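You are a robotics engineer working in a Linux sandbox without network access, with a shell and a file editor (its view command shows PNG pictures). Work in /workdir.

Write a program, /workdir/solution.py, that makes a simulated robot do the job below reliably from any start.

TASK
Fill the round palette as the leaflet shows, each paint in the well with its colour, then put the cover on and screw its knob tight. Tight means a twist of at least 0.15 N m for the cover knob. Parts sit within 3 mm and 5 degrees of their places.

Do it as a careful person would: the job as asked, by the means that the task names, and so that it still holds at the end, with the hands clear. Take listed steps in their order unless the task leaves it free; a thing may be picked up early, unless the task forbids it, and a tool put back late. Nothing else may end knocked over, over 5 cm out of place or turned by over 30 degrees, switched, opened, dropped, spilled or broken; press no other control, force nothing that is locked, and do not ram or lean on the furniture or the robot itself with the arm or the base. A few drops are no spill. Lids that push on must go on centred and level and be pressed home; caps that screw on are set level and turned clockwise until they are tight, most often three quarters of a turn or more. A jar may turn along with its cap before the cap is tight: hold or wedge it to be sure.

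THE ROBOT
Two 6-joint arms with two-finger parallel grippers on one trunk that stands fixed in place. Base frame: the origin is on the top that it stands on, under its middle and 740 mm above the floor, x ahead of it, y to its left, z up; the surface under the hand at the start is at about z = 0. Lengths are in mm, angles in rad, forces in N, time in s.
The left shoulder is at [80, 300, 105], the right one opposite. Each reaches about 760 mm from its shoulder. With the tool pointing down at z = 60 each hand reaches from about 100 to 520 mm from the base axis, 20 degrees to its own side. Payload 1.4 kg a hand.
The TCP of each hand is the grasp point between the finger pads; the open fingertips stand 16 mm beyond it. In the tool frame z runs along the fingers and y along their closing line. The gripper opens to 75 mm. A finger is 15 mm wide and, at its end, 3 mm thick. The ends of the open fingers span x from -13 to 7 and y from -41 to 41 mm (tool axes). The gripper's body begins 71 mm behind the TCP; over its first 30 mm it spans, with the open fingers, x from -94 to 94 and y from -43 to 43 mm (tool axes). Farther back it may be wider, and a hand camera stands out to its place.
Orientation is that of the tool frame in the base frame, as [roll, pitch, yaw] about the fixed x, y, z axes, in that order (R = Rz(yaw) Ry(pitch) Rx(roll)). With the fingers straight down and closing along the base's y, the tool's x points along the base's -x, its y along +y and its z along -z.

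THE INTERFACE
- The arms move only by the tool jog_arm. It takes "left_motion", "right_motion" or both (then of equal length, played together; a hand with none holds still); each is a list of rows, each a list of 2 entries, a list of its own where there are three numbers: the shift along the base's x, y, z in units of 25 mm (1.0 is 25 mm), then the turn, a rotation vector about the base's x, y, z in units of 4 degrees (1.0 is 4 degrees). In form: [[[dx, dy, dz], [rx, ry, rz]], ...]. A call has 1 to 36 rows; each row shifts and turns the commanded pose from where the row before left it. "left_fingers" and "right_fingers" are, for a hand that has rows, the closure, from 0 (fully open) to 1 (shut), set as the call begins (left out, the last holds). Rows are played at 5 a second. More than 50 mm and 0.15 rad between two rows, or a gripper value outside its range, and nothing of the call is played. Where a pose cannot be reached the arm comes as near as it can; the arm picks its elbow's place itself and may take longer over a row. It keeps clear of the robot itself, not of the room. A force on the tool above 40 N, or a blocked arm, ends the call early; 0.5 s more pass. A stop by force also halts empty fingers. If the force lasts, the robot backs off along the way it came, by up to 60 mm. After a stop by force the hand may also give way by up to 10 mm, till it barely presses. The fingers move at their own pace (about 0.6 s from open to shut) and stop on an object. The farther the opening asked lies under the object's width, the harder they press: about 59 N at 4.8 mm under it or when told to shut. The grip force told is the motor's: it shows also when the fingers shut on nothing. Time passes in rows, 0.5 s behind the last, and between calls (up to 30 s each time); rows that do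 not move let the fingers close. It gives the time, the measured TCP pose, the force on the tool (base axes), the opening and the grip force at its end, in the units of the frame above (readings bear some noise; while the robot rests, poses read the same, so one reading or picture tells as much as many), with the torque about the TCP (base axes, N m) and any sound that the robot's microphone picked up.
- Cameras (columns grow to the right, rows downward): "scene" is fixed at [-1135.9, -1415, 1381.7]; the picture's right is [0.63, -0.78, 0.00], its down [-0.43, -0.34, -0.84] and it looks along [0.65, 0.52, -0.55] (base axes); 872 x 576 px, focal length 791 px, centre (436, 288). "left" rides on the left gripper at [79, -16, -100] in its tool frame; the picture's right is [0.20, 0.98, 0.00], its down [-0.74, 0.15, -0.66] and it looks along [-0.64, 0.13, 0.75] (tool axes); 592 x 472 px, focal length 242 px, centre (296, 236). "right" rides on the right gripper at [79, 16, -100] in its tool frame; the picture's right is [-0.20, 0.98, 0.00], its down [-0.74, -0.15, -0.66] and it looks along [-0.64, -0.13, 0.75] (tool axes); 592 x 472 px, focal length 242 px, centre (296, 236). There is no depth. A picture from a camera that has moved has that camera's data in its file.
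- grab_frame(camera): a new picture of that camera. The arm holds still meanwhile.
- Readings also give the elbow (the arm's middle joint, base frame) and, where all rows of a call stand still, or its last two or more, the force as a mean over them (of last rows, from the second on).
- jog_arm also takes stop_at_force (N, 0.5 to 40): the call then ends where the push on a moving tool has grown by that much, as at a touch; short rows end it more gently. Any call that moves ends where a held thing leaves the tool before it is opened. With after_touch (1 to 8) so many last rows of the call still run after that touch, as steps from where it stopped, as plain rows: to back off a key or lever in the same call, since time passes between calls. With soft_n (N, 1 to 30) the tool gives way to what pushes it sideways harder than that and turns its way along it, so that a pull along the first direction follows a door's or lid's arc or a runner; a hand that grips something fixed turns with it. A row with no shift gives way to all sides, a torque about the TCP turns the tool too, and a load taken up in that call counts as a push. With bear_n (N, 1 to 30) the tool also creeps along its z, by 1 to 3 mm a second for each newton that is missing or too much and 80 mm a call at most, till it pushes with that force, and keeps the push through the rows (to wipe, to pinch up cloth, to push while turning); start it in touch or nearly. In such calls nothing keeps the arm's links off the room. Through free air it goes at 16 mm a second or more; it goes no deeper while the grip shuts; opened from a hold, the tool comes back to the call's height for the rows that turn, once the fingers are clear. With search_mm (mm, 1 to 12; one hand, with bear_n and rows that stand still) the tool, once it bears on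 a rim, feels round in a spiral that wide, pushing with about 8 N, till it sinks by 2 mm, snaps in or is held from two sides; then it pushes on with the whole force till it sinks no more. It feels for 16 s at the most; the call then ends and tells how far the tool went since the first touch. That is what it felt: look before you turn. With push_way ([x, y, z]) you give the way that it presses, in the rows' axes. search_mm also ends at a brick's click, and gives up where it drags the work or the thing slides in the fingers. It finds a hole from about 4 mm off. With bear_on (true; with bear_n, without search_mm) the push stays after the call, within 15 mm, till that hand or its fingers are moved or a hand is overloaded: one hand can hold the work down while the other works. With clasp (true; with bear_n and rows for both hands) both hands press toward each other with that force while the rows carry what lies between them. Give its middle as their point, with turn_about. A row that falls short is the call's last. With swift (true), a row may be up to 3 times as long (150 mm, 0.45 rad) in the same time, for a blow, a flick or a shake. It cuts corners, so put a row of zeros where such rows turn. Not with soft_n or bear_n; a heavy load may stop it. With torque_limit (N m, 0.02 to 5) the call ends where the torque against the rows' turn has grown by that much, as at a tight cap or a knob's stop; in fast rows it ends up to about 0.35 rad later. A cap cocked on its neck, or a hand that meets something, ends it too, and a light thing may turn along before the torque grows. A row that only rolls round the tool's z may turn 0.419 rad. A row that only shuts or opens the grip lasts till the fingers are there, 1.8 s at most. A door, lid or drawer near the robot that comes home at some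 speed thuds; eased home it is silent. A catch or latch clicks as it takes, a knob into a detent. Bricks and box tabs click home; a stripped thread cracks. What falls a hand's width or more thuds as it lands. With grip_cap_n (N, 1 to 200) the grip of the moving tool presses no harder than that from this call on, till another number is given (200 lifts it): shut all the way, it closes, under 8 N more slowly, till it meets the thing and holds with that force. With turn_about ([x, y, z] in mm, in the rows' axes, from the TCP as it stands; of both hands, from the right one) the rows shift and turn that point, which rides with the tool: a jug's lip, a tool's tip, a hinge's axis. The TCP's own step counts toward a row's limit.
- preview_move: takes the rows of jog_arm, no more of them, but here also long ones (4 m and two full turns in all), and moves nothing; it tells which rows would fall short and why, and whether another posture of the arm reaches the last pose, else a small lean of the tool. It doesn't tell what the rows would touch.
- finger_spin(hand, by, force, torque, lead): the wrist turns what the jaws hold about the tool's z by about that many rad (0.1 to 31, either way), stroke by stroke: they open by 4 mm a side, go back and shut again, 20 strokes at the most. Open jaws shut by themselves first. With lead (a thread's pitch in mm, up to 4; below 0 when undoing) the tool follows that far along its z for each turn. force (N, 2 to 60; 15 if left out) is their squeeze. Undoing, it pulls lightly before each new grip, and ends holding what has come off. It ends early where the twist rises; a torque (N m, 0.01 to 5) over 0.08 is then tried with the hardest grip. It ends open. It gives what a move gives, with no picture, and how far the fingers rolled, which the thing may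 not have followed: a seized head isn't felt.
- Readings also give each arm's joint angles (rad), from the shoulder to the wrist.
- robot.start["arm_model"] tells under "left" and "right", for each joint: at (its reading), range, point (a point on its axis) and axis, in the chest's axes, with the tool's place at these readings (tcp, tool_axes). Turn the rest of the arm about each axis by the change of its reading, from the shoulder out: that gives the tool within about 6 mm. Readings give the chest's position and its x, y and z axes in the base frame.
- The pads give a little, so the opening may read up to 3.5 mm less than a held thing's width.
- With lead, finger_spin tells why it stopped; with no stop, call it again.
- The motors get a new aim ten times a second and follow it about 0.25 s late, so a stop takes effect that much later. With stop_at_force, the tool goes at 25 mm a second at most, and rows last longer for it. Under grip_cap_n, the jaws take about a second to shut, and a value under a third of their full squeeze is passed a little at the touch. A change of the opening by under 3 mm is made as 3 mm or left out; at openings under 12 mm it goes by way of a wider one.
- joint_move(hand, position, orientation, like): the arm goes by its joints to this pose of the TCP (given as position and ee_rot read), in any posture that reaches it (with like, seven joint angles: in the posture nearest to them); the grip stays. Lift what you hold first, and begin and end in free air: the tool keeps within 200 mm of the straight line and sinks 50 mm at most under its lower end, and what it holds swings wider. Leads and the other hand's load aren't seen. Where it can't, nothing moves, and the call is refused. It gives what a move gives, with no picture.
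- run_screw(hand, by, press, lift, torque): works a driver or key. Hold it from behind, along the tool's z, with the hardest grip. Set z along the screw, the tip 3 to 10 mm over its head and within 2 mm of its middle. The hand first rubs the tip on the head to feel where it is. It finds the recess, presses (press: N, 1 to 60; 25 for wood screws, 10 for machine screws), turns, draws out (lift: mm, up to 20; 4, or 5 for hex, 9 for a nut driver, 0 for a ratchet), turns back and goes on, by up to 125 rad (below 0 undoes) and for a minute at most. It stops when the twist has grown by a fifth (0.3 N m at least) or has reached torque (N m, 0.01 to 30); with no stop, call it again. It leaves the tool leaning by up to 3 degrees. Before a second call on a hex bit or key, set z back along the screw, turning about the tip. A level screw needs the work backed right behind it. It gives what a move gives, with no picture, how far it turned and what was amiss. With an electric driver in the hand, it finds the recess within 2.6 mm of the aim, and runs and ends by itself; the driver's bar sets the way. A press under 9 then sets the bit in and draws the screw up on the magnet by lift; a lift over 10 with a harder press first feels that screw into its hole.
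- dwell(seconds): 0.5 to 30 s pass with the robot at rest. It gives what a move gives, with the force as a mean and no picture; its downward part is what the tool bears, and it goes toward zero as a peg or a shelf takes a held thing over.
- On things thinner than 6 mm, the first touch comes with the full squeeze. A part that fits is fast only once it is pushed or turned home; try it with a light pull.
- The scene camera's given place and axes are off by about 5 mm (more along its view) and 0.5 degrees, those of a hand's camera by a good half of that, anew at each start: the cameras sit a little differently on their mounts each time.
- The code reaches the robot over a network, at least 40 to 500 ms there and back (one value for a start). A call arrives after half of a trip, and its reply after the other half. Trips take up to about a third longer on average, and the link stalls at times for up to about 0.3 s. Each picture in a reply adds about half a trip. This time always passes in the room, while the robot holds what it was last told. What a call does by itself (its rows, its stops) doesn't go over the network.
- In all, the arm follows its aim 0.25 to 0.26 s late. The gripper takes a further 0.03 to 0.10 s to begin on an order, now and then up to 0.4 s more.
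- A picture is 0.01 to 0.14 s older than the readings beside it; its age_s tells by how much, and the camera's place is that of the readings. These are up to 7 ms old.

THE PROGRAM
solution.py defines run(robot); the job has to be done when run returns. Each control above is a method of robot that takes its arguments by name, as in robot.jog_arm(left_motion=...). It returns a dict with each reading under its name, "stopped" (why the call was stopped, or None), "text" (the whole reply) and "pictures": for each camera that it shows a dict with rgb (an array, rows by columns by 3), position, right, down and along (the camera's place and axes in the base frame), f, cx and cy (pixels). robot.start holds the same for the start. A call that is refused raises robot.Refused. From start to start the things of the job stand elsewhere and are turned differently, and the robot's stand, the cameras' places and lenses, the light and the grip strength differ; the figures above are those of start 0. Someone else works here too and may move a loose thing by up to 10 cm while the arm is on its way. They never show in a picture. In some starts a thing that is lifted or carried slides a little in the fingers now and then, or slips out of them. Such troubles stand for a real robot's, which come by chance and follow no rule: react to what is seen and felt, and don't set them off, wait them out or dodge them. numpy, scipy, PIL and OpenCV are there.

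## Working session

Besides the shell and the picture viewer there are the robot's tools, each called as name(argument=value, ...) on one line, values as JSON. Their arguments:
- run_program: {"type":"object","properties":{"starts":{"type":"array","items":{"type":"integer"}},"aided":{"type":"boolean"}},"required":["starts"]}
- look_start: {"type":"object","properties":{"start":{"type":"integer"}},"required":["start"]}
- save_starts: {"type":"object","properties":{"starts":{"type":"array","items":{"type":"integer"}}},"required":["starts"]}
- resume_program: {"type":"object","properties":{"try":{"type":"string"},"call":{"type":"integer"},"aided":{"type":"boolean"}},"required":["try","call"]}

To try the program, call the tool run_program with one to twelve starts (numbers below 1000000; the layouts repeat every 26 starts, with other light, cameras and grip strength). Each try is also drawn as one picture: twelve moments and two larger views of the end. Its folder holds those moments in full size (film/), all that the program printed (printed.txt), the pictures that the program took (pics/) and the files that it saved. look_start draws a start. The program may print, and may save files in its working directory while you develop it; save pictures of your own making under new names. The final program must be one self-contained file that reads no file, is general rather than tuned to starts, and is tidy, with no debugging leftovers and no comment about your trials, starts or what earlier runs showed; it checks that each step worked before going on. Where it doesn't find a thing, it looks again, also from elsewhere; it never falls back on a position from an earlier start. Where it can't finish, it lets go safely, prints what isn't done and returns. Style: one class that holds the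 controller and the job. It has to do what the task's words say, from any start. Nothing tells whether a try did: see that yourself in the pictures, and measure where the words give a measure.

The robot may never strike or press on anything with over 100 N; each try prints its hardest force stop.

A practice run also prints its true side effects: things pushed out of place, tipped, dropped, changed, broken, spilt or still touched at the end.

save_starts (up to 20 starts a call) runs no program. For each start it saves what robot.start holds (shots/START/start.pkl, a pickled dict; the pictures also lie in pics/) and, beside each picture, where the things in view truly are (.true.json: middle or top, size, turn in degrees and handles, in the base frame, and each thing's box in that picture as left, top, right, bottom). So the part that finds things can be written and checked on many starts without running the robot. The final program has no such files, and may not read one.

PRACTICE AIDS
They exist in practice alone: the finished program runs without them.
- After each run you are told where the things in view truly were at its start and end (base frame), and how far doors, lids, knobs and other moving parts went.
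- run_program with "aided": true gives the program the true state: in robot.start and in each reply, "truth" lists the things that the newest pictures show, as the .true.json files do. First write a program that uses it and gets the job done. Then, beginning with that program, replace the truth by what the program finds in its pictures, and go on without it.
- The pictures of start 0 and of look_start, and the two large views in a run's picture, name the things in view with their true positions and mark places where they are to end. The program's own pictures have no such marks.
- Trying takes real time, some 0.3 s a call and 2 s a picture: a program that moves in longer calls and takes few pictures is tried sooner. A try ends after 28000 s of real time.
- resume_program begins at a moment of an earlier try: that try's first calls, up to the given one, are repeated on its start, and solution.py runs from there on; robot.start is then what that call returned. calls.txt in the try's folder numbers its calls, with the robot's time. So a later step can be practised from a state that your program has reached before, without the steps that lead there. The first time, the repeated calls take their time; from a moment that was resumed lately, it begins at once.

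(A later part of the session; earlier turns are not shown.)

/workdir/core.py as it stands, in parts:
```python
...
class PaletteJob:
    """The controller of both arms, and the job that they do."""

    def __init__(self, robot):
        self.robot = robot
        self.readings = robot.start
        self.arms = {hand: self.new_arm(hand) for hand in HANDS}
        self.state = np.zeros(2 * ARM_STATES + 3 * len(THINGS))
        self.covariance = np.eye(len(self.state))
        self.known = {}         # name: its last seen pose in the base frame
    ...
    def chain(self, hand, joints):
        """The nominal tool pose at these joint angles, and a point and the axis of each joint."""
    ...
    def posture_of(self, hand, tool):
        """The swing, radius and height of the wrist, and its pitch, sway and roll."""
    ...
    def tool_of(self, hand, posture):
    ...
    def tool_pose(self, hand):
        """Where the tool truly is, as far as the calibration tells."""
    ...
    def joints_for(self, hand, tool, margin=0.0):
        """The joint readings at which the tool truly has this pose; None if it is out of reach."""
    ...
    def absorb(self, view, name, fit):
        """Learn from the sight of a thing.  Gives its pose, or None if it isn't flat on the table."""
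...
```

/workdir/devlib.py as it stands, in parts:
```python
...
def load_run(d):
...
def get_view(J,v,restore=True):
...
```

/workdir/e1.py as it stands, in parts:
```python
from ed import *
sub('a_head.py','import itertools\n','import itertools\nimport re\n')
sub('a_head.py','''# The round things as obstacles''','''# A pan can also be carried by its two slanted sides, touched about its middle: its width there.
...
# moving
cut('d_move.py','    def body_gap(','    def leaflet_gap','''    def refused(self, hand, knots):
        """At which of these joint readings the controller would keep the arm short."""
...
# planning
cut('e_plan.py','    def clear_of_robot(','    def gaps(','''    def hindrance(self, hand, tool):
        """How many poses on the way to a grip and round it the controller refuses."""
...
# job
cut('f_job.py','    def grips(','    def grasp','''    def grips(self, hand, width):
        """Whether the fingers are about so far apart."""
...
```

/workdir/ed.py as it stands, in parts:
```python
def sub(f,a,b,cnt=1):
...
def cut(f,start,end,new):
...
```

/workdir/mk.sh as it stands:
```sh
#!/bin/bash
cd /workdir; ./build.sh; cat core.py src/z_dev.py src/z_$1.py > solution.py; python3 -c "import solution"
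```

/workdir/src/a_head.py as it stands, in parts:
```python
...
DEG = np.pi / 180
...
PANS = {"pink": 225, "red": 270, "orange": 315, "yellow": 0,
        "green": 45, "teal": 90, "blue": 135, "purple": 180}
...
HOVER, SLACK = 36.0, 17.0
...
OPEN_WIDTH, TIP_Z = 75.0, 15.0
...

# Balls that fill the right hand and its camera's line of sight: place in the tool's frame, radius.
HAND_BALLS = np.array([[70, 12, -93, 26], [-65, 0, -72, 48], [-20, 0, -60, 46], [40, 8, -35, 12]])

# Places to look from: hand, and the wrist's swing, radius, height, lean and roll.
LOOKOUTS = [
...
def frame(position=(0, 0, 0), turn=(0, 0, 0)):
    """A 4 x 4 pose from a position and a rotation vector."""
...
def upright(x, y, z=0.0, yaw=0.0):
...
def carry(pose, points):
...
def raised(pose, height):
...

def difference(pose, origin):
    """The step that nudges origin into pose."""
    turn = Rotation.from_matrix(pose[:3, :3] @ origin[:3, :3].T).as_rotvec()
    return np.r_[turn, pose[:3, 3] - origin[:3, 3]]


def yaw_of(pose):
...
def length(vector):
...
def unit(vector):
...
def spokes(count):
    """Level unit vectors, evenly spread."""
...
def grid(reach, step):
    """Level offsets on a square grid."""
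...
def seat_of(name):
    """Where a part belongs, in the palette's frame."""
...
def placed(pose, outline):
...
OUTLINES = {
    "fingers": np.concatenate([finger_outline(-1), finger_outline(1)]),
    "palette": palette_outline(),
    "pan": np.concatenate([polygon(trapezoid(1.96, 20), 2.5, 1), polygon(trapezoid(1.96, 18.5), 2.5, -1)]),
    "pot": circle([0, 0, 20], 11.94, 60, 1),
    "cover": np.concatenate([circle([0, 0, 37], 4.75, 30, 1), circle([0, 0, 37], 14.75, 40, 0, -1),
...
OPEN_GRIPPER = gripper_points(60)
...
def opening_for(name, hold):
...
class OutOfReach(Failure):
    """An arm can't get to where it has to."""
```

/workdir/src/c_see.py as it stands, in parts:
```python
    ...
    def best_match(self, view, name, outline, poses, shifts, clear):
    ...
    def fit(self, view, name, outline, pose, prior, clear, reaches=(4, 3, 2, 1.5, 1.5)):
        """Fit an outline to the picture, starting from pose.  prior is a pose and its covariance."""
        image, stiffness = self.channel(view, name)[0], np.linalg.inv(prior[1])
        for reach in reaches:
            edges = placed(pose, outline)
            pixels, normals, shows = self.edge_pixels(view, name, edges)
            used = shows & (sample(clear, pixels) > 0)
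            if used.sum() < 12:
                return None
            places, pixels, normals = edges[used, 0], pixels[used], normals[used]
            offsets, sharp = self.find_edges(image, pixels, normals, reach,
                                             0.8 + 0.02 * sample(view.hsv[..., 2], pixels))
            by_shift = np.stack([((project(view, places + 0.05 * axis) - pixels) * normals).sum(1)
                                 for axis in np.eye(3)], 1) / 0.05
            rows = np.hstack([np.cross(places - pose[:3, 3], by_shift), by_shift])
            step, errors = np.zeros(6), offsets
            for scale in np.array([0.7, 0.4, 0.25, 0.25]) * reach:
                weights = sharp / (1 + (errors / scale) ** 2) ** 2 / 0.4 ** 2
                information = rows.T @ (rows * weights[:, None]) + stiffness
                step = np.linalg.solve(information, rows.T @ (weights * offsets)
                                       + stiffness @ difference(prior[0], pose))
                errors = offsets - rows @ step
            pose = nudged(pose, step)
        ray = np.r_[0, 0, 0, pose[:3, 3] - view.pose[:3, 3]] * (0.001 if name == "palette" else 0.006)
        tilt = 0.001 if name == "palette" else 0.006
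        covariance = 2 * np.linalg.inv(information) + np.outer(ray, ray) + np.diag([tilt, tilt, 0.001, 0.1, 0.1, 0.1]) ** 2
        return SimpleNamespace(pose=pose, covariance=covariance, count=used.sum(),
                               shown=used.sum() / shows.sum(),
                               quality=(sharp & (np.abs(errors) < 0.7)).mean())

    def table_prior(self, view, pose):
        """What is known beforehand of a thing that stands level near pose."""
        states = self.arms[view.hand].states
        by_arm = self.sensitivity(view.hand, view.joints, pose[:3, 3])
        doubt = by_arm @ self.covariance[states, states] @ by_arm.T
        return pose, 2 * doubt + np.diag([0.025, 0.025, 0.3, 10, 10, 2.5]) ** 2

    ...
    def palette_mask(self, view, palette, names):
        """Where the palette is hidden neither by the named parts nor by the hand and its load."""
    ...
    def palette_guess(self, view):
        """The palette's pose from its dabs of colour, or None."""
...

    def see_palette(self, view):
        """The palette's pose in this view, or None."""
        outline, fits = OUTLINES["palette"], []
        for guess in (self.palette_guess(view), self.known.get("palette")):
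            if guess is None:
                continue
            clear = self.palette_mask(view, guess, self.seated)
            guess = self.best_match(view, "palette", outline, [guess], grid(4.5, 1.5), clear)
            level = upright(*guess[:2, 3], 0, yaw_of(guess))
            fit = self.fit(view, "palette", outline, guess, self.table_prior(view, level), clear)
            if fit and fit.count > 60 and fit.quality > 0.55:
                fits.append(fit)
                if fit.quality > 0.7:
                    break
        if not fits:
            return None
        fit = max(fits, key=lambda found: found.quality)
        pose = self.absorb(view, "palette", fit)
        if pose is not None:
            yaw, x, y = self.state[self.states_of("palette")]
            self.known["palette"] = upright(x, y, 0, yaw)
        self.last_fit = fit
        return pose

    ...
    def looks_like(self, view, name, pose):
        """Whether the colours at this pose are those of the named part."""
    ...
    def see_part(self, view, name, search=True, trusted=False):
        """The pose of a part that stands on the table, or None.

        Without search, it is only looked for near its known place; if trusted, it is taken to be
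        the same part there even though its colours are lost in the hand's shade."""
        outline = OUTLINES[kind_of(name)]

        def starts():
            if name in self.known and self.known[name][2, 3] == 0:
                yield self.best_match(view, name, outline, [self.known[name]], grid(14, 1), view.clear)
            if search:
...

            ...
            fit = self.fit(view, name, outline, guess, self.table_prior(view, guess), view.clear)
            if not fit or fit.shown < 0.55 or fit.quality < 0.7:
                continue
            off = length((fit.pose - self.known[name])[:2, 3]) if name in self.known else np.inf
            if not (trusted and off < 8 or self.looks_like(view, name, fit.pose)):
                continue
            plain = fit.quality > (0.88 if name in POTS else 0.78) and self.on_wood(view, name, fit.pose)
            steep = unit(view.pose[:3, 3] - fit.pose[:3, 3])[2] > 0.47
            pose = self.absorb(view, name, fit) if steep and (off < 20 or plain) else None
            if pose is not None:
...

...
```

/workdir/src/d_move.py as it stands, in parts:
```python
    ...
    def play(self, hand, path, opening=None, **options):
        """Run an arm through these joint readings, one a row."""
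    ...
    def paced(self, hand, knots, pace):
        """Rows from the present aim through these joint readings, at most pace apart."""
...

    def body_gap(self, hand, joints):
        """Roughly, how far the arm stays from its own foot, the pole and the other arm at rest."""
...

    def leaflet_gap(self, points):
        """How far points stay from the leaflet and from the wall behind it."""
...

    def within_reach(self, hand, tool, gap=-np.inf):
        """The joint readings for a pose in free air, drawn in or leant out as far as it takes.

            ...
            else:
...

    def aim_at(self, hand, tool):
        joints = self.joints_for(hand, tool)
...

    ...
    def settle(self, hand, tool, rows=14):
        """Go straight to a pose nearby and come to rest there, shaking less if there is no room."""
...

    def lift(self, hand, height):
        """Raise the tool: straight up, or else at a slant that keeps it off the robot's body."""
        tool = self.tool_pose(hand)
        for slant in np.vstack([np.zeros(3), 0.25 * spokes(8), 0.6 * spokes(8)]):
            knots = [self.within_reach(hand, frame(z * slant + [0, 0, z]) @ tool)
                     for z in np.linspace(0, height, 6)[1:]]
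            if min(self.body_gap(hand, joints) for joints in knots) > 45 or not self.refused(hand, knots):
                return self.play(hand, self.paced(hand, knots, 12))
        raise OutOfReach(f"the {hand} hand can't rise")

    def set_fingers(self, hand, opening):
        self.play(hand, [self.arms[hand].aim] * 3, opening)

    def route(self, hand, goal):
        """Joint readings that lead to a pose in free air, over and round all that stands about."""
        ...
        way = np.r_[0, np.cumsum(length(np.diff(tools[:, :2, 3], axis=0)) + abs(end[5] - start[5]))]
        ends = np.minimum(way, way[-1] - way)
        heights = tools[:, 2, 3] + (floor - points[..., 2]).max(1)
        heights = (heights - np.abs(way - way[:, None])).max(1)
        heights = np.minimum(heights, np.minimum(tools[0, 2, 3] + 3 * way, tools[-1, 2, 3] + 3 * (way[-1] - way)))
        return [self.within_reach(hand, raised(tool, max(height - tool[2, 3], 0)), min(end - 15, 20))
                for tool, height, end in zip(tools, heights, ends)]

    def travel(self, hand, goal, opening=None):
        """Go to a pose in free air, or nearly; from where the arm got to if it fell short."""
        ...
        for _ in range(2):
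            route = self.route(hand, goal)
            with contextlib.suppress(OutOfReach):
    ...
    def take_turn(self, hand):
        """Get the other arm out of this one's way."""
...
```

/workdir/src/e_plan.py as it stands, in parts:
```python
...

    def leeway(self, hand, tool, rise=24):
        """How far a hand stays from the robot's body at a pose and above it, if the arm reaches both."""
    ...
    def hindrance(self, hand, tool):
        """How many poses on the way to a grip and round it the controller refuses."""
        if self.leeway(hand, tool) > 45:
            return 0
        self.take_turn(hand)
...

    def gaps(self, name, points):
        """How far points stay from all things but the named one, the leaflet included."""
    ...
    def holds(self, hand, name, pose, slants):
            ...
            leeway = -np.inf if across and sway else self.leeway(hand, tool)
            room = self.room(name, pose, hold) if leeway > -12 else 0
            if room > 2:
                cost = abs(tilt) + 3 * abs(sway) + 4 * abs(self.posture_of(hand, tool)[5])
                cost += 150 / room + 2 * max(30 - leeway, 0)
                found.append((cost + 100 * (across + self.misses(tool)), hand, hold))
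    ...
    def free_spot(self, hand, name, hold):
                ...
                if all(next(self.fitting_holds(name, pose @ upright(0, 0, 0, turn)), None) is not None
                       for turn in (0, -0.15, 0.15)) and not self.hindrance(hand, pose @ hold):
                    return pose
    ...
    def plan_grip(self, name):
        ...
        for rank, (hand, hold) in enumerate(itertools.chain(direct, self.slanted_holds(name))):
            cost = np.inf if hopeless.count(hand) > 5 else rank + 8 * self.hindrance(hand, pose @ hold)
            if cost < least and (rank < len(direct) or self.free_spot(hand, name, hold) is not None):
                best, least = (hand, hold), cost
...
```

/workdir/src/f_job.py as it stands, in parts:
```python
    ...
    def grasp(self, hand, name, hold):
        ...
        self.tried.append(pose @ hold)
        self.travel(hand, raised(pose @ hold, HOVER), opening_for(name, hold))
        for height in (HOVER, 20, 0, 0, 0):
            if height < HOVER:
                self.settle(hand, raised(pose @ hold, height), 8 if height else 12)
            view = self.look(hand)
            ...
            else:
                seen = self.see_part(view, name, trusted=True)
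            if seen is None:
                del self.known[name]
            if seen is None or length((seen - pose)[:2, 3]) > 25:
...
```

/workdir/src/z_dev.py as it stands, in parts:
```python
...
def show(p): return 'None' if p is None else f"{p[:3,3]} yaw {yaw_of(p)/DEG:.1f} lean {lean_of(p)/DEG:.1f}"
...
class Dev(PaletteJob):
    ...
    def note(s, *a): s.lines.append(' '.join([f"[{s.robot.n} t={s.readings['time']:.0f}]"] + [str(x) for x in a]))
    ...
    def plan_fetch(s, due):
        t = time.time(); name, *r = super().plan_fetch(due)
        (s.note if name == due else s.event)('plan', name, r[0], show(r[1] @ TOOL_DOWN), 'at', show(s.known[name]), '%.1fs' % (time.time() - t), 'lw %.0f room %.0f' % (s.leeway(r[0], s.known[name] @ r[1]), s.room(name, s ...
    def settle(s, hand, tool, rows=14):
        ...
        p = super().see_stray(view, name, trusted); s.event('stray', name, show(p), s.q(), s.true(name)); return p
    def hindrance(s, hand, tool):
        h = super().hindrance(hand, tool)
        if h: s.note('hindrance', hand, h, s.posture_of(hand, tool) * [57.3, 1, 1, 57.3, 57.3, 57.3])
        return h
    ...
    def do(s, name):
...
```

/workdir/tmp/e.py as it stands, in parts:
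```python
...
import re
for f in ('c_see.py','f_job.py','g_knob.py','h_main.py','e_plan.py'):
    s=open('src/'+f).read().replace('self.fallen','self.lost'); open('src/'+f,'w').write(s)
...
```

View /workdir/tmp/a.png

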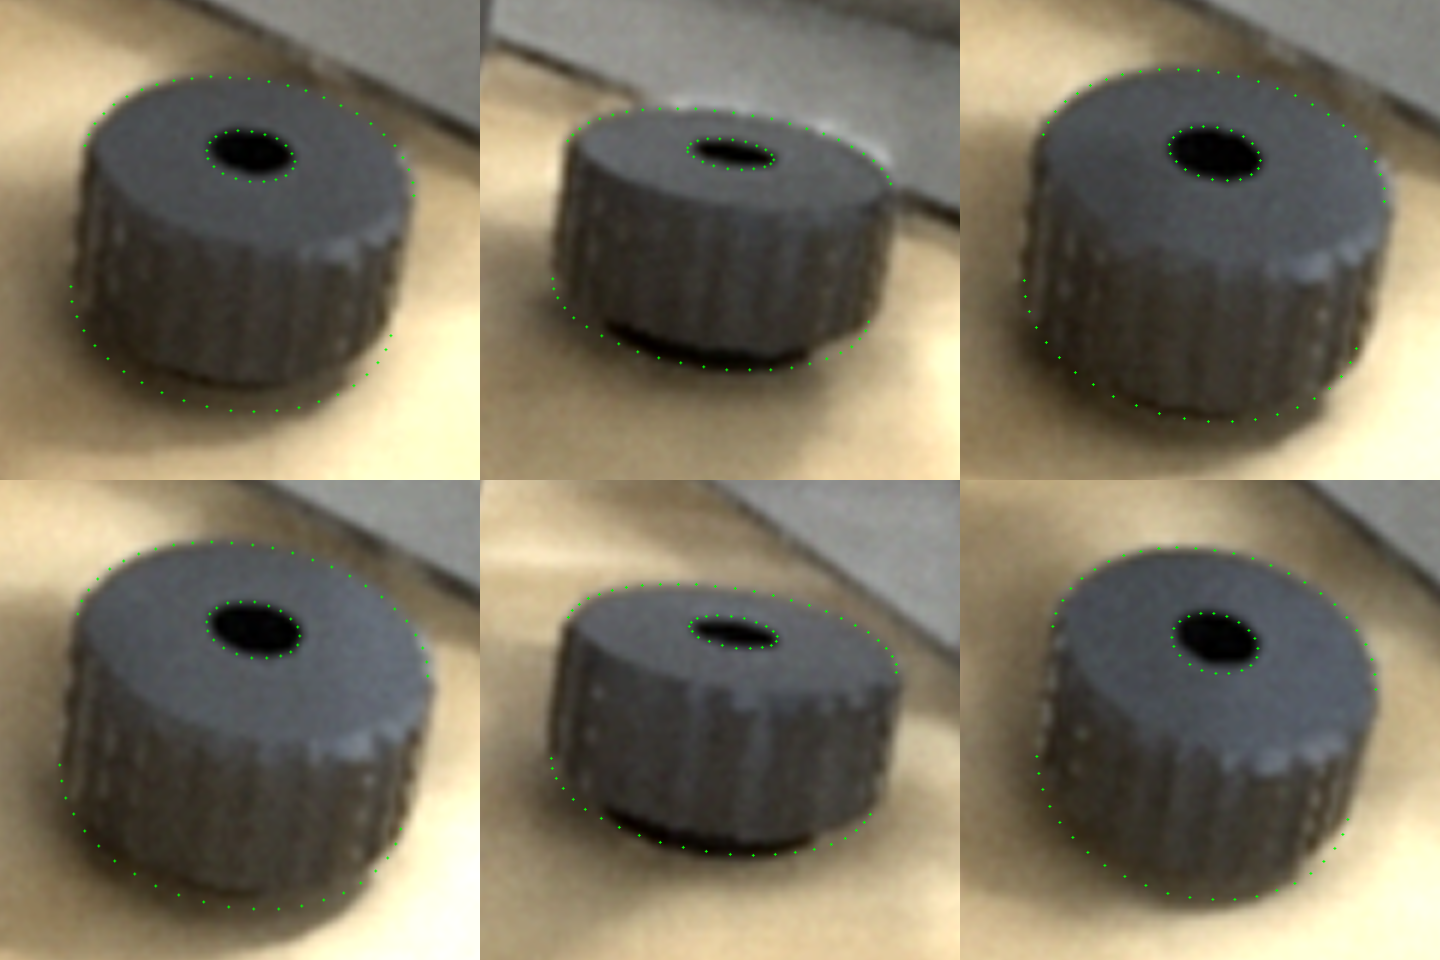

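```bash
cd /workdir && sed -n '/checkpoint purple/,/checkpoint cover/p' runs/019_start39/notes.txt | cut -c1-170 | sed -n '1,34p;66,120p'; python3 dev37.py 019_start39 palette 313 322 | cut -c1-250
```

```text
[287 t=564] checkpoint purple
[287 t=564] plan purple left [ 0.   0.  25.5] yaw -90.0 lean 0.0 at [362.19  68.46   0.  ] yaw 3.1 lean 0.0 0.2s lw 189 room 12
[291 t=575] settle rot [ 0.05  0.35 -0.08] pos [-0.13 -0.24  0.69]
[293 t=579] settle rot [-0.1  -0.03  0.08] pos [ 0.57 -0.67  0.17]
[297 t=583] load purple True rot [-0.    0.08 -0.41] pos [0.52 0.3  0.01] q 0.70 w 37.8  ([363.0, 73.0, 30.0], 4.0, 1)
[299 t=586] load purple True rot [-0.03 -0.03  0.01] pos [-0.01 -0.03 -0.01] q 0.70 w 37.8  ([264.0, -36.0, 45.0], 30.0, 1)
[300 t=590] settle rot [0.02 0.09 0.01] pos [-0.97 -0.54  0.44]
[302 t=592] plan purple right [ 0.   0.  25.5] yaw 90.0 lean 0.0 at [260. -40.   0.] yaw 30.0 lean 0.0 0.0s lw 130 room 20
[306 t=604] settle rot [ 0.17  0.18 -0.13] pos [-0.22  0.12  1.18]
[308 t=609] settle rot [-0.16  0.12  0.37] pos [-1.01 -0.41  0.79]
[312 t=612] load purple True rot [-0.06 -0.25 -0.31] pos [-0.1  -0.38 -0.03] q 0.94 w 37.7  ([263.0, -36.0, 32.0], 31.0, 1)
[314 t=620] load purple True rot [-0.02 -0.22  0.16] pos [-0.11 -0.2  -0.04] q 0.96 w 37.7  ([346.0, -173.0, 53.0], 177.0, 1)
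[315 t=623] settle rot [-0.29  0.55  0.04] pos [-0.09  0.11  0.11]
[316 t=623] load purple True rot [ 0.01  0.01 -0.24] pos [ 0.04  0.09 -0.  ] q 0.98 w 37.7  ([348.0, -176.0, 36.0], 177.0, 1)
[317 t=630] shaken to 8.8 z 20.8 [-1.4, -0.2, 6.3]
[318 t=630] load purple True rot [-0.03 -0.02 -0.04] pos [-0.01  0.02  0.  ] q 1.00 w 37.7  ([350.0, -174.0, 31.0], 176.0, 0)
[318 t=630] !! gauge purple rot [-0.03 -0.02 -0.04] pos [-0.25 -0.03  0.33] ([350.0, -174.0, 31.0], 176.0, 0)
[320 t=634] settle rot [-0.19  0.33 -0.17] pos [ 0.37 -0.95 -0.95]
[321 t=634] load purple True rot [ 0.06 -0.06 -0.11] pos [ 0.07  0.01 -0.02] q 0.96 w 37.7  ([348.0, -172.0, 35.0], 174.0, 1)
[322 t=640] shaken to 8.8 z 21.7 [0.7, -0.4, 7.4]
[323 t=640] load purple True rot [ 0.02 -0.05  0.22] pos [-0.08 -0.01 -0.02] q 0.98 w 37.7  ([350.0, -172.0, 32.0], 174.0, 1)
[323 t=640] !! gauge purple rot [ 0.02 -0.05  0.22] pos [-1.11 -0.25  1.41] ([350.0, -172.0, 32.0], 174.0, 1)
[325 t=645] settle rot [-0.12  0.36 -0.31] pos [-0.6  -0.41  0.41]
[326 t=645] load purple True rot [ 0.03 -0.34  0.52] pos [-0.07  0.18 -0.04] q 0.85 w 37.7  ([349.0, -171.0, 38.0], 174.0, 3)
[327 t=651] shaken to 8.8 z 19.7 [-0.6, -1.3, 5.5]
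[328 t=651] load purple True rot [ 0.05 -0.2  -0.06] pos [-0.08  0.01 -0.02] q 0.87 w 37.7  ([349.0, -170.0, 31.0], 176.0, 1)
[328 t=651] !! gauge purple rot [ 0.05 -0.2  -0.06] pos [ 0.05  0.04 -0.21] ([349.0, -170.0, 31.0], 176.0, 1)
[330 t=656] settle rot [-0.17  0.06  0.14] pos [-0.14 -0.32 -0.43]
[331 t=656] load purple True rot [ 0.01 -0.12 -0.19] pos [-0.03 -0.06 -0.01] q 0.87 w 37.7  ([348.0, -170.0, 37.0], 176.0, 3)
[332 t=662] shaken to 8.8 z 19.8 [-0.2, -1.1, 4.8]
[333 t=662] load purple True rot [-0.   -0.03  0.18] pos [-0.03 -0.03 -0.  ] q 0.87 w 37.7  ([349.0, -170.0, 31.0], 176.0, 2)
[333 t=662] !! gauge purple rot [-0.   -0.03  0.18] pos [-0.11 -0.04  0.1 ] ([349.0, -170.0, 31.0], 176.0, 2)
[335 t=667] settle rot [ 0.25 -0.37  0.04] pos [1.34 0.27 0.92]
[336 t=667] load purple True rot [ 0.04 -0.   -0.03] pos [0.02 0.02 0.  ] q 0.87 w 37.7  ([350.0, -171.0, 38.0], 176.0, 2)
[371 t=739] shaken to 8.8 z 19.9 [-1.1, -0.5, 5.0]
[372 t=739] load purple True rot [-0.05  0.01  0.01] pos [ 0.01 -0.04  0.01] q 0.88 w 37.7  ([348.0, -170.0, 30.0], 177.0, 2)
[372 t=739] !! gauge purple rot [-0.05  0.01  0.01] pos [-0.06 -0.06  0.11] ([348.0, -170.0, 30.0], 177.0, 2)
[374 t=744] settle rot [ 0.05 -0.08  0.09] pos [0.59 0.63 0.08]
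[375 t=744] load purple True rot [-0.05  0.03  0.07] pos [0.01 0.1  0.  ] q 0.88 w 37.7  ([347.0, -174.0, 36.0], 177.0, 1)
[376 t=750] shaken to 8.8 z 16.6 [-0.7, 0.0, 3.7]
[377 t=750] load purple True rot [-0.02  0.01 -0.1 ] pos [-0.01  0.01  0.  ] q 0.88 w 37.7  ([348.0, -170.0, 30.0], 177.0, 2)
[377 t=750] !! gauge purple rot [-0.02  0.01 -0.1 ] pos [ 2.49  0.58 -3.48] ([348.0, -170.0, 30.0], 177.0, 2)
[379 t=754] settle rot [-0.07  0.09 -0.1 ] pos [-0.18 -0.15 -0.24]
[380 t=754] load purple True rot [-0.03  0.01  0.33] pos [-0.72 -0.4   0.01] q 0.62 w 37.7  ([347.0, -176.0, 36.0], 177.0, 1)
[381 t=760] shaken to 8.8 z 13.2 [-0.5, -0.3, 2.9]
[384 t=763] seated purple True q 1.00 [ 0.   -0.02  0.    0.08 -1.47 -2.47] ([348.0, -176.0, 22.0], 177.0, 0)
[384 t=763] checkpoint cover
314 pal [ 415.94 -186.49    0.02] yaw -4.5 lean 0.0 | fit ('[ 415.86 -189.28   -3.14] yaw -5.0 lean 1.2', np.float64(0.72), np.int64(78)) known [ 416.13 -186.35    0.  ] yaw -4.4 lean 0.0
    state [-0.39 -0.44  0.08  1.17 -1.26 -0.85 -0.31  1.38 10.46  8.52 -0.25 -0.34 -0.06 -0.6   0.85 -2.63]
316 pal [ 415.66 -186.04   -0.09] yaw -4.3 lean 0.0 | fit ('[ 415.21 -184.81   -1.34] yaw -4.3 lean 1.5', np.float64(0.7), np.int64(88)) known [ 416.03 -186.46    0.  ] yaw -4.5 lean 0.0
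    state [-0.44 -0.84  0.5   0.76 -1.42 -0.89 -0.25  1.45 10.35  8.56 -0.26 -0.31 -0.07 -0.67  0.83 -2.64]
318 pal [ 416.29 -186.77   -0.02] yaw -6.9 lean 0.0 | fit ('[ 416.23 -186.73   -0.27] yaw -7.0 lean 0.6', np.float64(0.71), np.int64(68)) known [ 416.01 -186.56    0.  ] yaw -4.4 lean 0.0
    state [-0.44 -0.98  0.67  0.57 -1.43 -0.87 -0.23  1.49 10.2   8.59 -0.26 -0.3  -0.07 -0.7   0.83 -2.64]
321 pal [ 422.25 -182.09    0.21] yaw -6.7 lean 0.0 | fit ('[ 415.9  -186.57   -2.51] yaw -6.4 lean 2.3', np.float64(0.7), np.int64(76)) known [ 416.41 -186.73    0.  ] yaw -6.9 lean 0.0
    state [-0.43 -0.92  0.67 -0.86 -0.76 -0.82 -0.21  1.5  10.22  8.63 -0.27 -0.29 -0.07 -0.72  0.82 -2.65]
```

View /workdir/tmp/a.png

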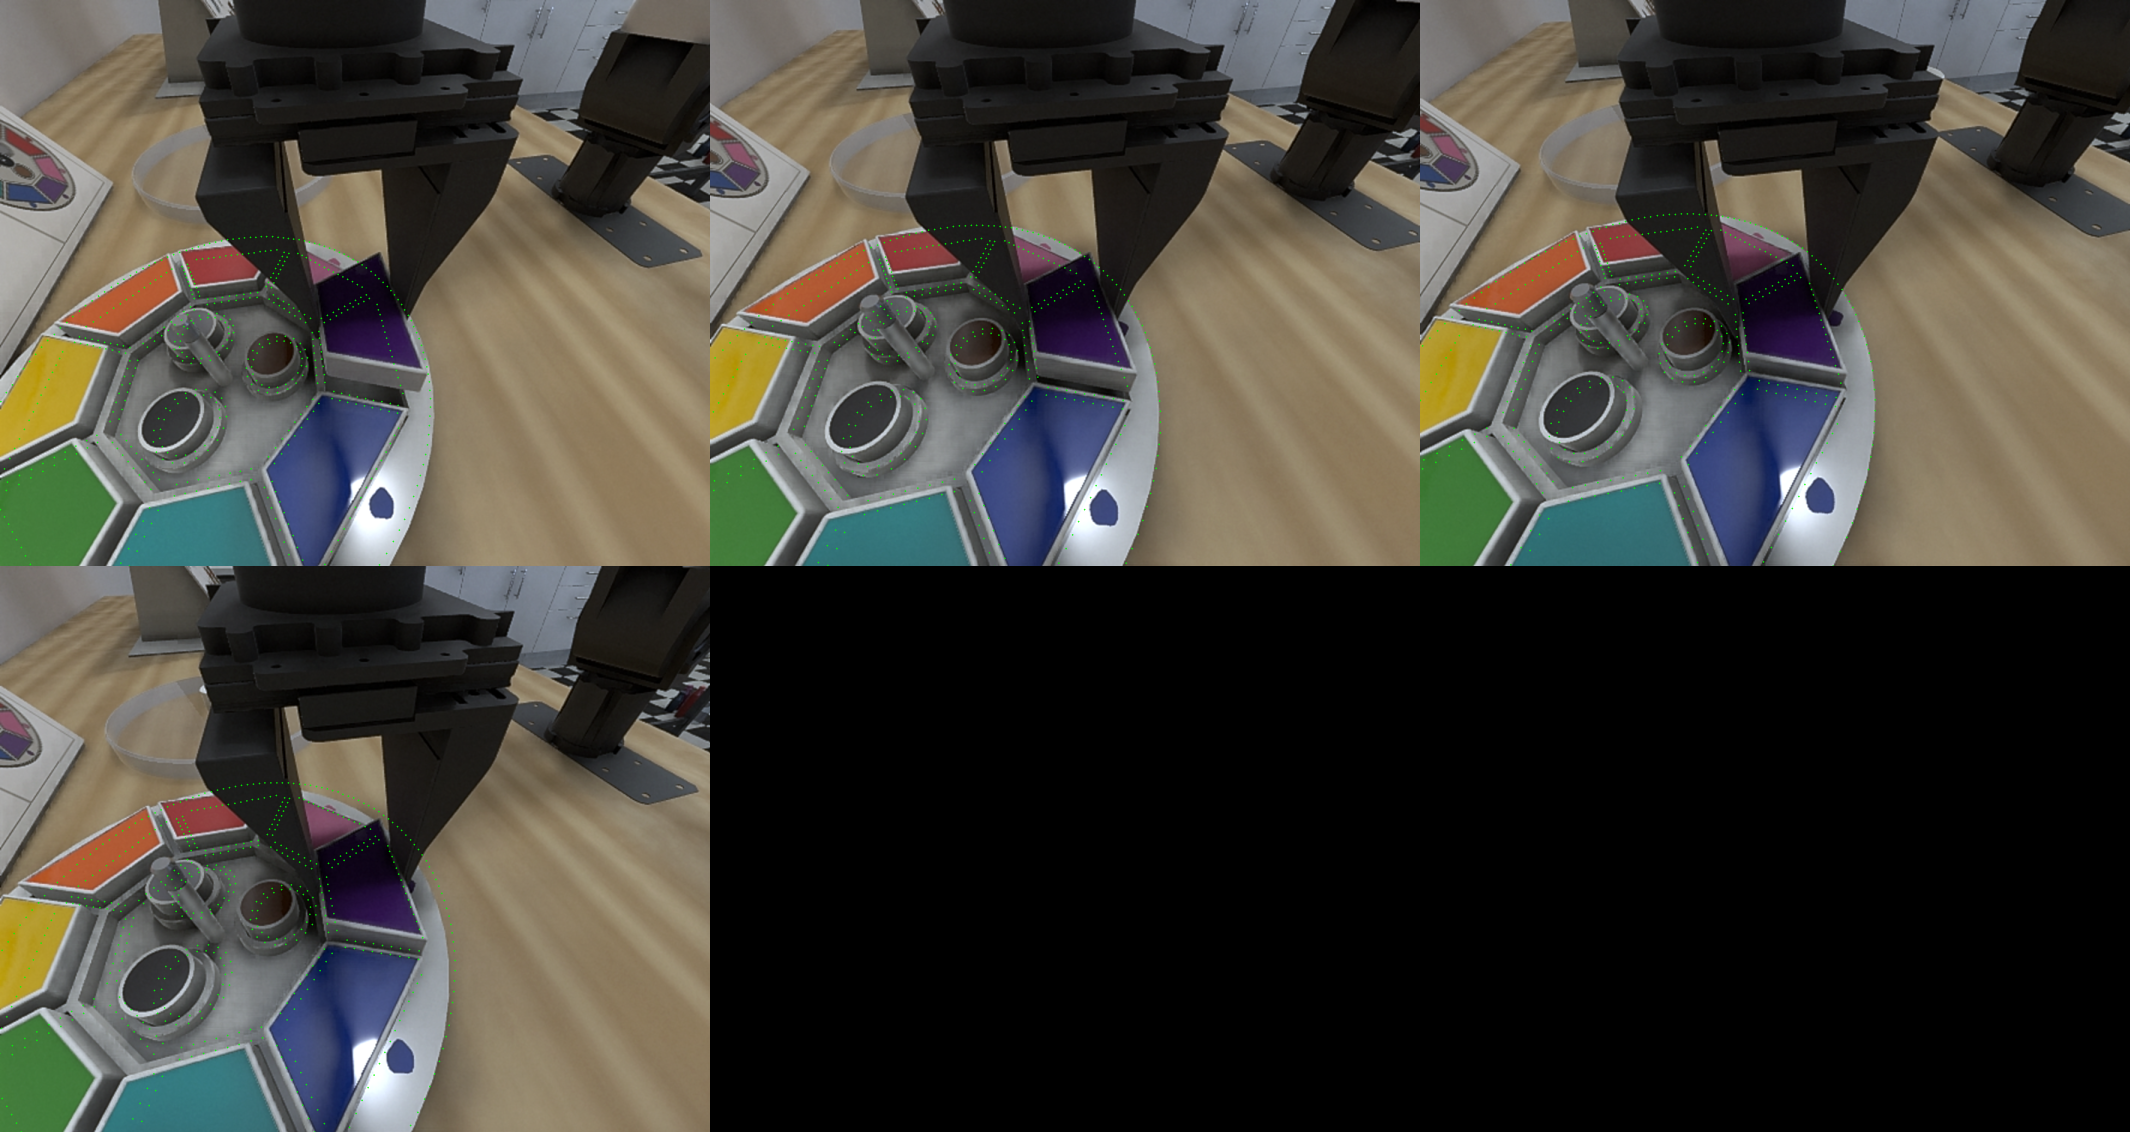

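```bash
cd /workdir && cat > e2.py <<'E'
from ed import *
cut('a_head.py','# Balls that fill the right hand','# Places to look from','''# Balls that fill the right hand: place in the tool's frame, and radius.  Those of a finger move
# out with it; the last one stands for the camera's line of sight.
FINGER_BALLS = np.array([[0, 1, -2, 10.5], [-35, 6, -26, 10.5], [-4, 12, -60, 17.5], [-77, 9, -64, 21.5]])
HAND_BALLS = np.array([[-43, 0, -72, 50], [82, 18, -118, 20], [40, 8, -35, 6]])

# Capsules of the robot's body as the right arm meets it: two ends, and radius.  They are the pole's
# foot, the pole, the feet of both arms, the arm's own shoulder, and the other arm at rest.
BODY = np.array([[-4, 0, 0, -4, 0, 31, 55], [38, 0, 0, -167, 0, 500, 25], [60, -370, 46, 60, -230, 46, 41],
                 [60, 370, 46, 60, 230, 46, 41], [80, 300, 105, 57, 300, 370, 60], [260, 330, 150, 300, 335, 330, 90]])

''')
sub('a_head.py',"both arms, the arm's own shoulder, and","both arms, and")
sub('a_head.py','''def difference(''','''def backed(tool, height):
    """The tool drawn back along its fingers until it is so much higher."""
    return tool @ frame((0, 0, height / tool[2, 2]))


def difference(''')
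cut('d_move.py','    def body_gap(','    def leaflet_gap','''    def body_gap(self, hand, joints, width):
        """Roughly, how far an arm with its fingers width apart stays from the robot's body."""
        side = 1 if hand == "right" else -1
        tool, points, _ = self.chain(hand, joints)
        finger = FINGER_BALLS + [0, width / 2, 0, 0]
        balls = np.vstack([finger, finger * [1, -1, 1, 1], HAND_BALLS * [1, side, 1, 1]])
        centres = np.vstack([carry(tool, balls[:, :3]), np.linspace(points[2], points[3], 5)[2:], points[4]])
        body = np.vstack([BODY * [1, side, 1, 1, side, 1, 1], [*points[1], *points[2], 41],
                          [*points[1], *points[1] + [0, 0, 1], 46]])
        offsets, axes = centres[:, None] - body[:, :3], body[:, 3:6] - body[:, :3]
        along = ((offsets * axes).sum(-1) / length(axes) ** 2).clip(0, 1)
        gaps = (length(offsets - along[..., None] * axes) - body[:, 6]).min(1)
        return (gaps - np.r_[balls[:, 3], 25, 36, 36, 36]).min()

''')
cut('d_move.py','    def within_reach(','    def aim_at','''    def clearance(self, hand, tool, width):
        """How far the hand stays from the robot's body and the leaflet, if it can reach this pose."""
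        joints = self.joints_for(hand, tool)
        if joints is None:
            return -np.inf
        return min(self.body_gap(hand, joints, width), self.leaflet_gap(carry(tool, OPEN_GRIPPER)).min())

    def within_reach(self, hand, tool, gap=-np.inf, width=OPEN_WIDTH):
        """The joint readings for a pose in free air, drawn in or leant out as far as it takes.

        The hand is also moved aside until it has this clearance."""
        posture = self.posture_of(hand, tool)
        steps = np.vstack([np.zeros(6), np.pad(spokes(4) * [0.008, 2, 0], ((0, 0), (0, 3)))])
        for _ in range(150):
            if self.joints_for(hand, self.tool_of(hand, posture)) is not None:
                break
            posture[5] *= 0.998
            posture -= [0, 2, 0, 0, 0, 0] if posture[1] > 300 else [0, 1, 0, 0.008, 0, 0]
        for _ in range(40):
            if self.clearance(hand, self.tool_of(hand, posture), width) >= gap:
                break
            posture = max(posture + steps, key=lambda near: self.clearance(hand, self.tool_of(hand, near), width))
        return self.aim_at(hand, self.tool_of(hand, posture))

''')
cut('d_move.py','    def lift(','    def set_fingers','''    def lift(self, hand, height):
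        """Raise the tool straight up, but for drawing away from the robot's body and the leaflet."""
        tool, width = self.tool_pose(hand), self.readings[hand + "_grip_width"]
        gap = max(self.clearance(hand, tool, width), -5)
        knots = [self.within_reach(hand, raised(tool, z), min(gap + z / 4, 15), width)
                 for z in np.linspace(0, height, 8)[1:]]
        with contextlib.suppress(OutOfReach):
            self.play(hand, self.paced(hand, knots, 12))
        if (self.tool_pose(hand) - tool)[2, 3] < min(0.7 * height, height - 12):
            raise OutOfReach(f"the {hand} hand can't rise")

''')
sub('d_move.py','def route(self, hand, goal):','def route(self, hand, goal, width):')
sub('d_move.py','''        ends = np.minimum(way, way[-1] - way)
''','')
cut('d_move.py','        return [self.within_reach(hand, raised(tool, max(height','    def travel','''        gaps = np.minimum(max(self.clearance(hand, tools[0], width), -5) + way / 3, 10 + (way[-1] - way) / 3)
        return [self.within_reach(hand, raised(tool, max(height - tool[2, 3], 0)), min(gap, 20), width)
                for tool, height, gap in zip(tools, heights, gaps)]

''')
sub('d_move.py','route = self.route(hand, goal)','route = self.route(hand, goal, opening or self.readings[hand + "_grip_width"])')
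cut('e_plan.py','    def leeway(','    def gaps(','''    def leeway(self, hand, tool, width, rise=24):
        """How far a hand stays from the robot's body at a pose and behind it, if the arm reaches both."""
        gaps = []
        for z in (0, rise):
            joints = self.joints_for(hand, backed(tool, z), 0.03)
            if joints is None:
                return -np.inf
            gaps.append(self.body_gap(hand, joints, width))
        return min(gaps)

    def can_work(self, hand, tool, rise=24):
        return self.leeway(hand, tool, 55, rise) > 18

    def hindrance(self, hand, tool, width):
        """How many poses round a grip the controller refuses an empty hand; endless if on the way to it."""
        if self.leeway(hand, tool, width) > 25:
            return 0
        self.take_turn(hand)
        if abs(self.readings[hand + "_grip_width"] - width) > 2:
            self.set_fingers(hand, width)
        way = self.route(hand, backed(tool, HOVER), width)[::2]
        way += [self.within_reach(hand, backed(tool, z)) for z in (20, 10, 0)]
        ring = [self.within_reach(hand, frame(radius * out) @ tool) for radius in (4, 8) for out in spokes(6)]
        refused = self.refused(hand, way + ring)
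        return np.inf if refused and refused[0] < len(way) else len(refused)

''')
sub('e_plan.py','self.leeway(hand, tool)\n','self.leeway(hand, tool, opening_for(name, hold))\n')
sub('e_plan.py','if leeway > -12 else 0','if leeway > -5 else 0')
sub('e_plan.py','2 * max(30 - leeway, 0)','3 * max(20 - leeway, 0)')
sub('e_plan.py',' and not self.hindrance(hand, pose @ hold):',':')
sub('e_plan.py','''            cost = np.inf if hopeless.count(hand) > 5 else rank + 8 * self.hindrance(hand, pose @ hold)
''','''            if hopeless.count(hand) > 5:
                continue
            cost = rank + 8 * self.hindrance(hand, pose @ hold, opening_for(name, hold))
''')
sub('f_job.py','self.travel(hand, raised(pose @ hold, HOVER)','self.travel(hand, backed(pose @ hold, HOVER)')
sub('f_job.py','self.settle(hand, raised(pose @ hold, height)','self.settle(hand, backed(pose @ hold, height)')
sub('f_job.py','''                seen = self.see_part(view, name, trusted=True)
''','''                seen = self.see_part(view, name, trusted=True)
                seen = pose if seen is None and self.looks_like(view, name, pose) else seen
''')
sub('z_dev.py','s.leeway(r[0], s.known[name] @ r[1])','s.leeway(r[0], s.known[name] @ r[1], opening_for(name, r[1]))')
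sub('z_dev.py','''hindrance(s, hand, tool):
        h = super().hindrance(hand, tool)''','''hindrance(s, hand, tool, w):
        h = super().hindrance(hand, tool, w)''')
sub('z_dev.py',"s.note('hindrance', hand, h, ","s.note('hindrance', hand, h, 'lw %.0f' % s.leeway(hand, tool, w), ")
# seeing
cut('c_see.py','        ray = np.r_[0, 0, 0, pose[:3, 3] - view.pose','    def table_prior','''        quality = (sharp & (np.abs(errors) < 0.7)).mean()
        if name == "palette":
            tilt = scale = 0.001
        else:
            tilt, scale = 0.006, max(0.006, 0.2 / length(pixels.std(0)), 0.1 * (0.85 - quality))
        ray = np.r_[0, 0, 0, pose[:3, 3] - view.pose[:3, 3]] * scale
        bias = np.outer(ray, ray) + np.diag([tilt, tilt, 0.001, 0.1, 0.1, 0.1]) ** 2
        return SimpleNamespace(pose=pose, covariance=2 * np.linalg.inv(information) + bias,
                               count=used.sum(), shown=used.sum() / shows.sum(), quality=quality)

''')
cut('c_see.py','    def see_palette(','        if not fits:','''    def fit_palette(self, view, guess):
        """Fit the palette's own edges; if it is getting full, first the pans in it, which have some play."""
        outline, pans = OUTLINES["palette"], [name for name in self.seated if name in PANS]
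        prior = self.table_prior(view, upright(*guess[:2, 3], 0, yaw_of(guess)))
        if len(pans) > 2:
            paints = np.concatenate([placed(seat_of(name), OUTLINES["pan"][::3]) for name in pans])
            clear = self.palette_mask(view, guess, [name for name in self.seated if name in ("cover", "knob")])
            start = self.best_match(view, "palette", paints, [guess], grid(6, 1.5), clear)
            rough = self.fit(view, "palette", paints, start, prior, clear, (6, 5, 4, 3))
            if rough and rough.count > 50 and rough.quality > 0.45:
                prior = rough.pose, rough.covariance + np.diag([0.005, 0.005, 0.005, 0.4, 0.4, 0.4]) ** 2
                clear = self.palette_mask(view, rough.pose, self.seated)
                fit = self.fit(view, "palette", outline, rough.pose, prior, clear, (2, 1.5, 1.5))
                self.last_rough = rough
                return fit if fit and fit.quality > 0.45 else None
        clear = self.palette_mask(view, guess, self.seated)
        start = self.best_match(view, "palette", outline, [guess], grid(4.5, 1.5), clear)
        fit = self.fit(view, "palette", outline, start, prior, clear)
        return fit if fit and fit.count > 60 and fit.quality > 0.55 else None

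    def see_palette(self, view):
        """The palette's pose in this view, or None."""
        fits = []
        for guess in (self.palette_guess(view), self.known.get("palette")):
            fit = None if guess is None else self.fit_palette(view, guess)
            if fit:
                fits.append(fit)
                if fit.quality > 0.7:
                    break
''')
sub('c_see.py','''            if not fit or fit.shown < 0.55 or fit.quality < 0.7:
                continue
            off = length((fit.pose - self.known[name])[:2, 3]) if name in self.known else np.inf
''','''            if not fit or fit.shown < 0.55:
                continue
            off = length((fit.pose - self.known[name])[:2, 3]) if name in self.known else np.inf
            sight = (view.pose - fit.pose)[:3, 3]
            if fit.quality < (0.5 if name == "knob" and length(sight) < 200 and off < 30 else 0.7):
                continue
''')
sub('c_see.py','''            steep = unit(view.pose[:3, 3] - fit.pose[:3, 3])[2] > 0.47
            pose = self.absorb(view, name, fit) if steep and (off < 20 or plain) else None''','''            steep = unit(sight)[2] > 0.47 or length(sight) < 170
            pose = self.absorb(view, name, fit) if steep and (off < 30 or plain) else None''')
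E
PYTHONPATH=. python3 e2.py && ./mk.sh full && cat > dev53.py <<'E'
import sys
from devlib import *
for d in sys.argv[1:]:
    J,log,views=load_run('runs/'+d); R=[]
    for v in views:
        if v['hand']!='right' or len([n for n in v['seated'] if n in PANS])<3 or 'palette' not in v['known']: continue
        view=get_view(J,v); P=v['known']['palette']
        if length((view.pose-P)[:3,3])>260: continue
        J.last_rough=None; g=J.palette_guess(view); g=P if g is None else g
        f=J.fit_palette(view,g); r=J.last_rough
        clear=J.palette_mask(view,g,J.seated); O=OUTLINES['palette']
        o=J.fit(view,'palette',O,J.best_match(view,'palette',O,[g],grid(4.5,1.5),clear),J.table_prior(view,upright(*g[:2,3],0,yaw_of(g))),clear)
        if r is None or f is None or o is None: print(d,v['n'],len(J.seated),v['held'],'rough',r and (r.count,round(r.quality,2)),'fine',f and round(f.quality,2),'old',o and (o.count,round(o.quality,2))); continue
        df=difference(f.pose,r.pose); do=difference(o.pose,f.pose)
        R.append([r.quality,f.quality,o.quality,length(df[3:]),length(df[:3])/DEG,length(do[3:]),length(do[:3])/DEG])
        if length(do[3:])>1.5: print(d,v['n'],len(J.seated),v['held'],np.array(R[-1]),show(f.pose),'|',show(o.pose))
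    print(d,len(R),'\n',np.percentile(R,[0,10,50,90,100],axis=0))
E
(python3 dev53.py 019_start39 > tmp/o1 &  python3 dev53.py 019_start49 > tmp/o2; wait; cut -c1-190 tmp/o1 tmp/o2)
```

```text
019_start39 188 6 yellow rough None fine 0.88 old (np.int64(235), np.float64(0.88))
019_start39 190 6 yellow rough None fine 0.91 old (np.int64(188), np.float64(0.91))
019_start39 194 6 None rough None fine 0.81 old (np.int64(267), np.float64(0.81))
019_start39 209 7 green rough None fine 0.98 old (np.int64(234), np.float64(0.98))
019_start39 211 7 green rough None fine 0.98 old (np.int64(191), np.float64(0.98))
019_start39 215 7 None rough (np.int64(57), np.float64(0.86)) fine None old (np.int64(236), np.float64(0.92))
019_start39 256 9 None rough None fine None old (np.int64(56), np.float64(0.98))
019_start39 258 9 None rough None fine None old (np.int64(49), np.float64(1.0))
019_start39 260 9 None rough None fine None old (np.int64(47), np.float64(0.98))
019_start39 262 9 None rough None fine None old (np.int64(47), np.float64(1.0))
019_start39 265 9 blue rough None fine None old (np.int64(57), np.float64(1.0))
019_start39 272 9 None rough None fine None old None
019_start39 274 9 None rough None fine None old None
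019_start39 276 9 None rough None fine None old None
019_start39 279 9 blue rough None fine None old None
019_start39 305 10 None rough None fine None old (np.int64(19), np.float64(0.95))
019_start39 307 10 None rough None fine None old None
019_start39 309 10 None rough None fine None old None
019_start39 312 10 purple rough None fine None old (np.int64(12), np.float64(1.0))
019_start39 314 10 purple [0.67 0.82 0.72 1.14 0.28 3.53 1.09] [ 417.03 -188.47    0.09] yaw -4.8 lean 0.1 | [ 415.86 -189.28   -3.14] yaw -5.0 lean 1.2
019_start39 316 10 purple rough None fine 0.58 old (np.int64(78), np.float64(0.58))
019_start39 318 10 purple [0.68 0.83 0.71 0.78 0.24 2.73 2.78] [ 416.81 -186.77    2.38] yaw -4.6 lean 0.9 | [ 416.23 -186.73   -0.29] yaw -7.0 lean 0.6
019_start39 321 10 purple rough None fine None old (np.int64(97), np.float64(0.47))
019_start39 323 10 purple rough None fine 0.6 old (np.int64(67), np.float64(0.6))
019_start39 326 10 purple [0.67 0.8  0.55 0.92 0.49 2.59 0.56] [ 425.43 -181.84    5.75] yaw -4.7 lean 2.9 | [ 424.48 -182.32    3.39] yaw -4.7 lean 2.4
019_start39 328 10 purple rough None fine 0.63 old (np.int64(70), np.float64(0.63))
019_start39 331 10 purple rough None fine None old (np.int64(95), np.float64(0.45))
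019_start39 333 10 purple rough None fine None old (np.int64(75), np.float64(0.48))
019_start39 336 10 purple rough None fine 0.58 old (np.int64(74), np.float64(0.58))
019_start39 338 10 purple rough None fine None old (np.int64(87), np.float64(0.49))
019_start39 341 10 purple rough None fine None old (np.int64(81), np.float64(0.49))
019_start39 343 10 purple rough None fine 0.67 old (np.int64(81), np.float64(0.67))
019_start39 346 10 purple rough None fine 0.57 old (np.int64(79), np.float64(0.57))
019_start39 348 10 purple rough None fine None old (np.int64(94), np.float64(0.46))
019_start39 351 10 purple rough None fine None old (np.int64(81), np.float64(0.53))
019_start39 353 10 purple rough None fine None old (np.int64(91), np.float64(0.49))
019_start39 356 10 purple rough None fine None old (np.int64(80), np.float64(0.49))
019_start39 361 10 purple [0.64 0.77 0.72 0.72 0.38 3.11 0.98] [ 430.22 -182.68    6.09] yaw -4.9 lean 3.7 | [ 429.33 -183.32    3.18] yaw -4.9 lean 2.7
019_start39 365 10 purple rough None fine 0.59 old (np.int64(86), np.float64(0.59))
019_start39 367 10 purple rough None fine 0.71 old (np.int64(100), np.float64(0.71))
019_start39 370 10 purple [0.64 0.68 0.61 1.08 0.38 2.   1.57] [ 409.42 -184.17    3.36] yaw -5.2 lean 1.4 | [ 409.   -184.16    1.4 ] yaw -6.4 lean 1.7
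019_start39 372 10 purple rough None fine 0.72 old (np.int64(82), np.float64(0.72))
019_start39 375 10 purple rough None fine 0.62 old (np.int64(71), np.float64(0.62))
019_start39 377 10 purple rough None fine 0.58 old (np.int64(79), np.float64(0.58))
019_start39 33 
 [[0.59 0.68 0.55 0.19 0.15 0.02 0.11]
 [0.64 0.78 0.71 0.77 0.36 0.05 0.16]
 [0.68 0.83 0.83 1.   0.5  0.08 0.28]
 [0.73 0.89 0.93 1.3  0.88 2.47 1.07]
 [0.75 0.91 0.95 1.41 1.49 3.53 2.78]]
019_start49 211 6 None rough None fine None old None
019_start49 213 6 None rough None fine None old None
019_start49 215 6 None rough None fine None old None
019_start49 218 6 yellow rough None fine None old None
019_start49 220 6 yellow rough None fine 0.84 old (np.int64(225), np.float64(0.84))
019_start49 222 6 yellow rough None fine 0.88 old (np.int64(185), np.float64(0.88))
019_start49 226 6 None rough None fine 0.8 old (np.int64(239), np.float64(0.8))
019_start49 228 7 None rough None fine None old (np.int64(19), np.float64(1.0))
019_start49 230 7 None rough None fine None old (np.int64(23), np.float64(1.0))
019_start49 232 7 None rough None fine None old (np.int64(19), np.float64(0.89))
019_start49 234 7 None rough None fine None old (np.int64(21), np.float64(0.95))
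019_start49 236 7 None rough None fine None old (np.int64(21), np.float64(1.0))
019_start49 239 7 green rough None fine None old (np.int64(20), np.float64(1.0))
019_start49 243 7 green rough (np.int64(59), np.float64(0.49)) fine None old (np.int64(172), np.float64(0.76))
019_start49 284 9 None rough None fine 0.88 old (np.int64(116), np.float64(0.88))
019_start49 286 9 None rough None fine 0.87 old (np.int64(101), np.float64(0.87))
019_start49 296 9 None rough None fine None old None
019_start49 298 9 None rough None fine None old None
019_start49 300 9 None rough None fine None old None
019_start49 302 9 None rough None fine None old None
019_start49 305 9 blue rough None fine None old None
019_start49 331 10 None rough None fine None old None
019_start49 333 10 None rough None fine None old None
019_start49 335 10 None rough None fine None old None
019_start49 337 10 None rough None fine None old None
019_start49 340 10 purple rough None fine None old None
019_start49 344 10 purple rough None fine 0.65 old (np.int64(88), np.float64(0.65))
019_start49 13 
 [[0.53 0.71 0.64 0.33 0.17 0.02 0.02]
 [0.65 0.74 0.68 0.4  0.34 0.02 0.06]
 [0.73 0.78 0.83 0.69 0.64 0.11 0.15]
 [0.78 0.91 0.93 1.2  1.31 0.24 0.76]
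 [0.81 0.92 0.94 2.51 1.49 1.15 1.3 ]]
```

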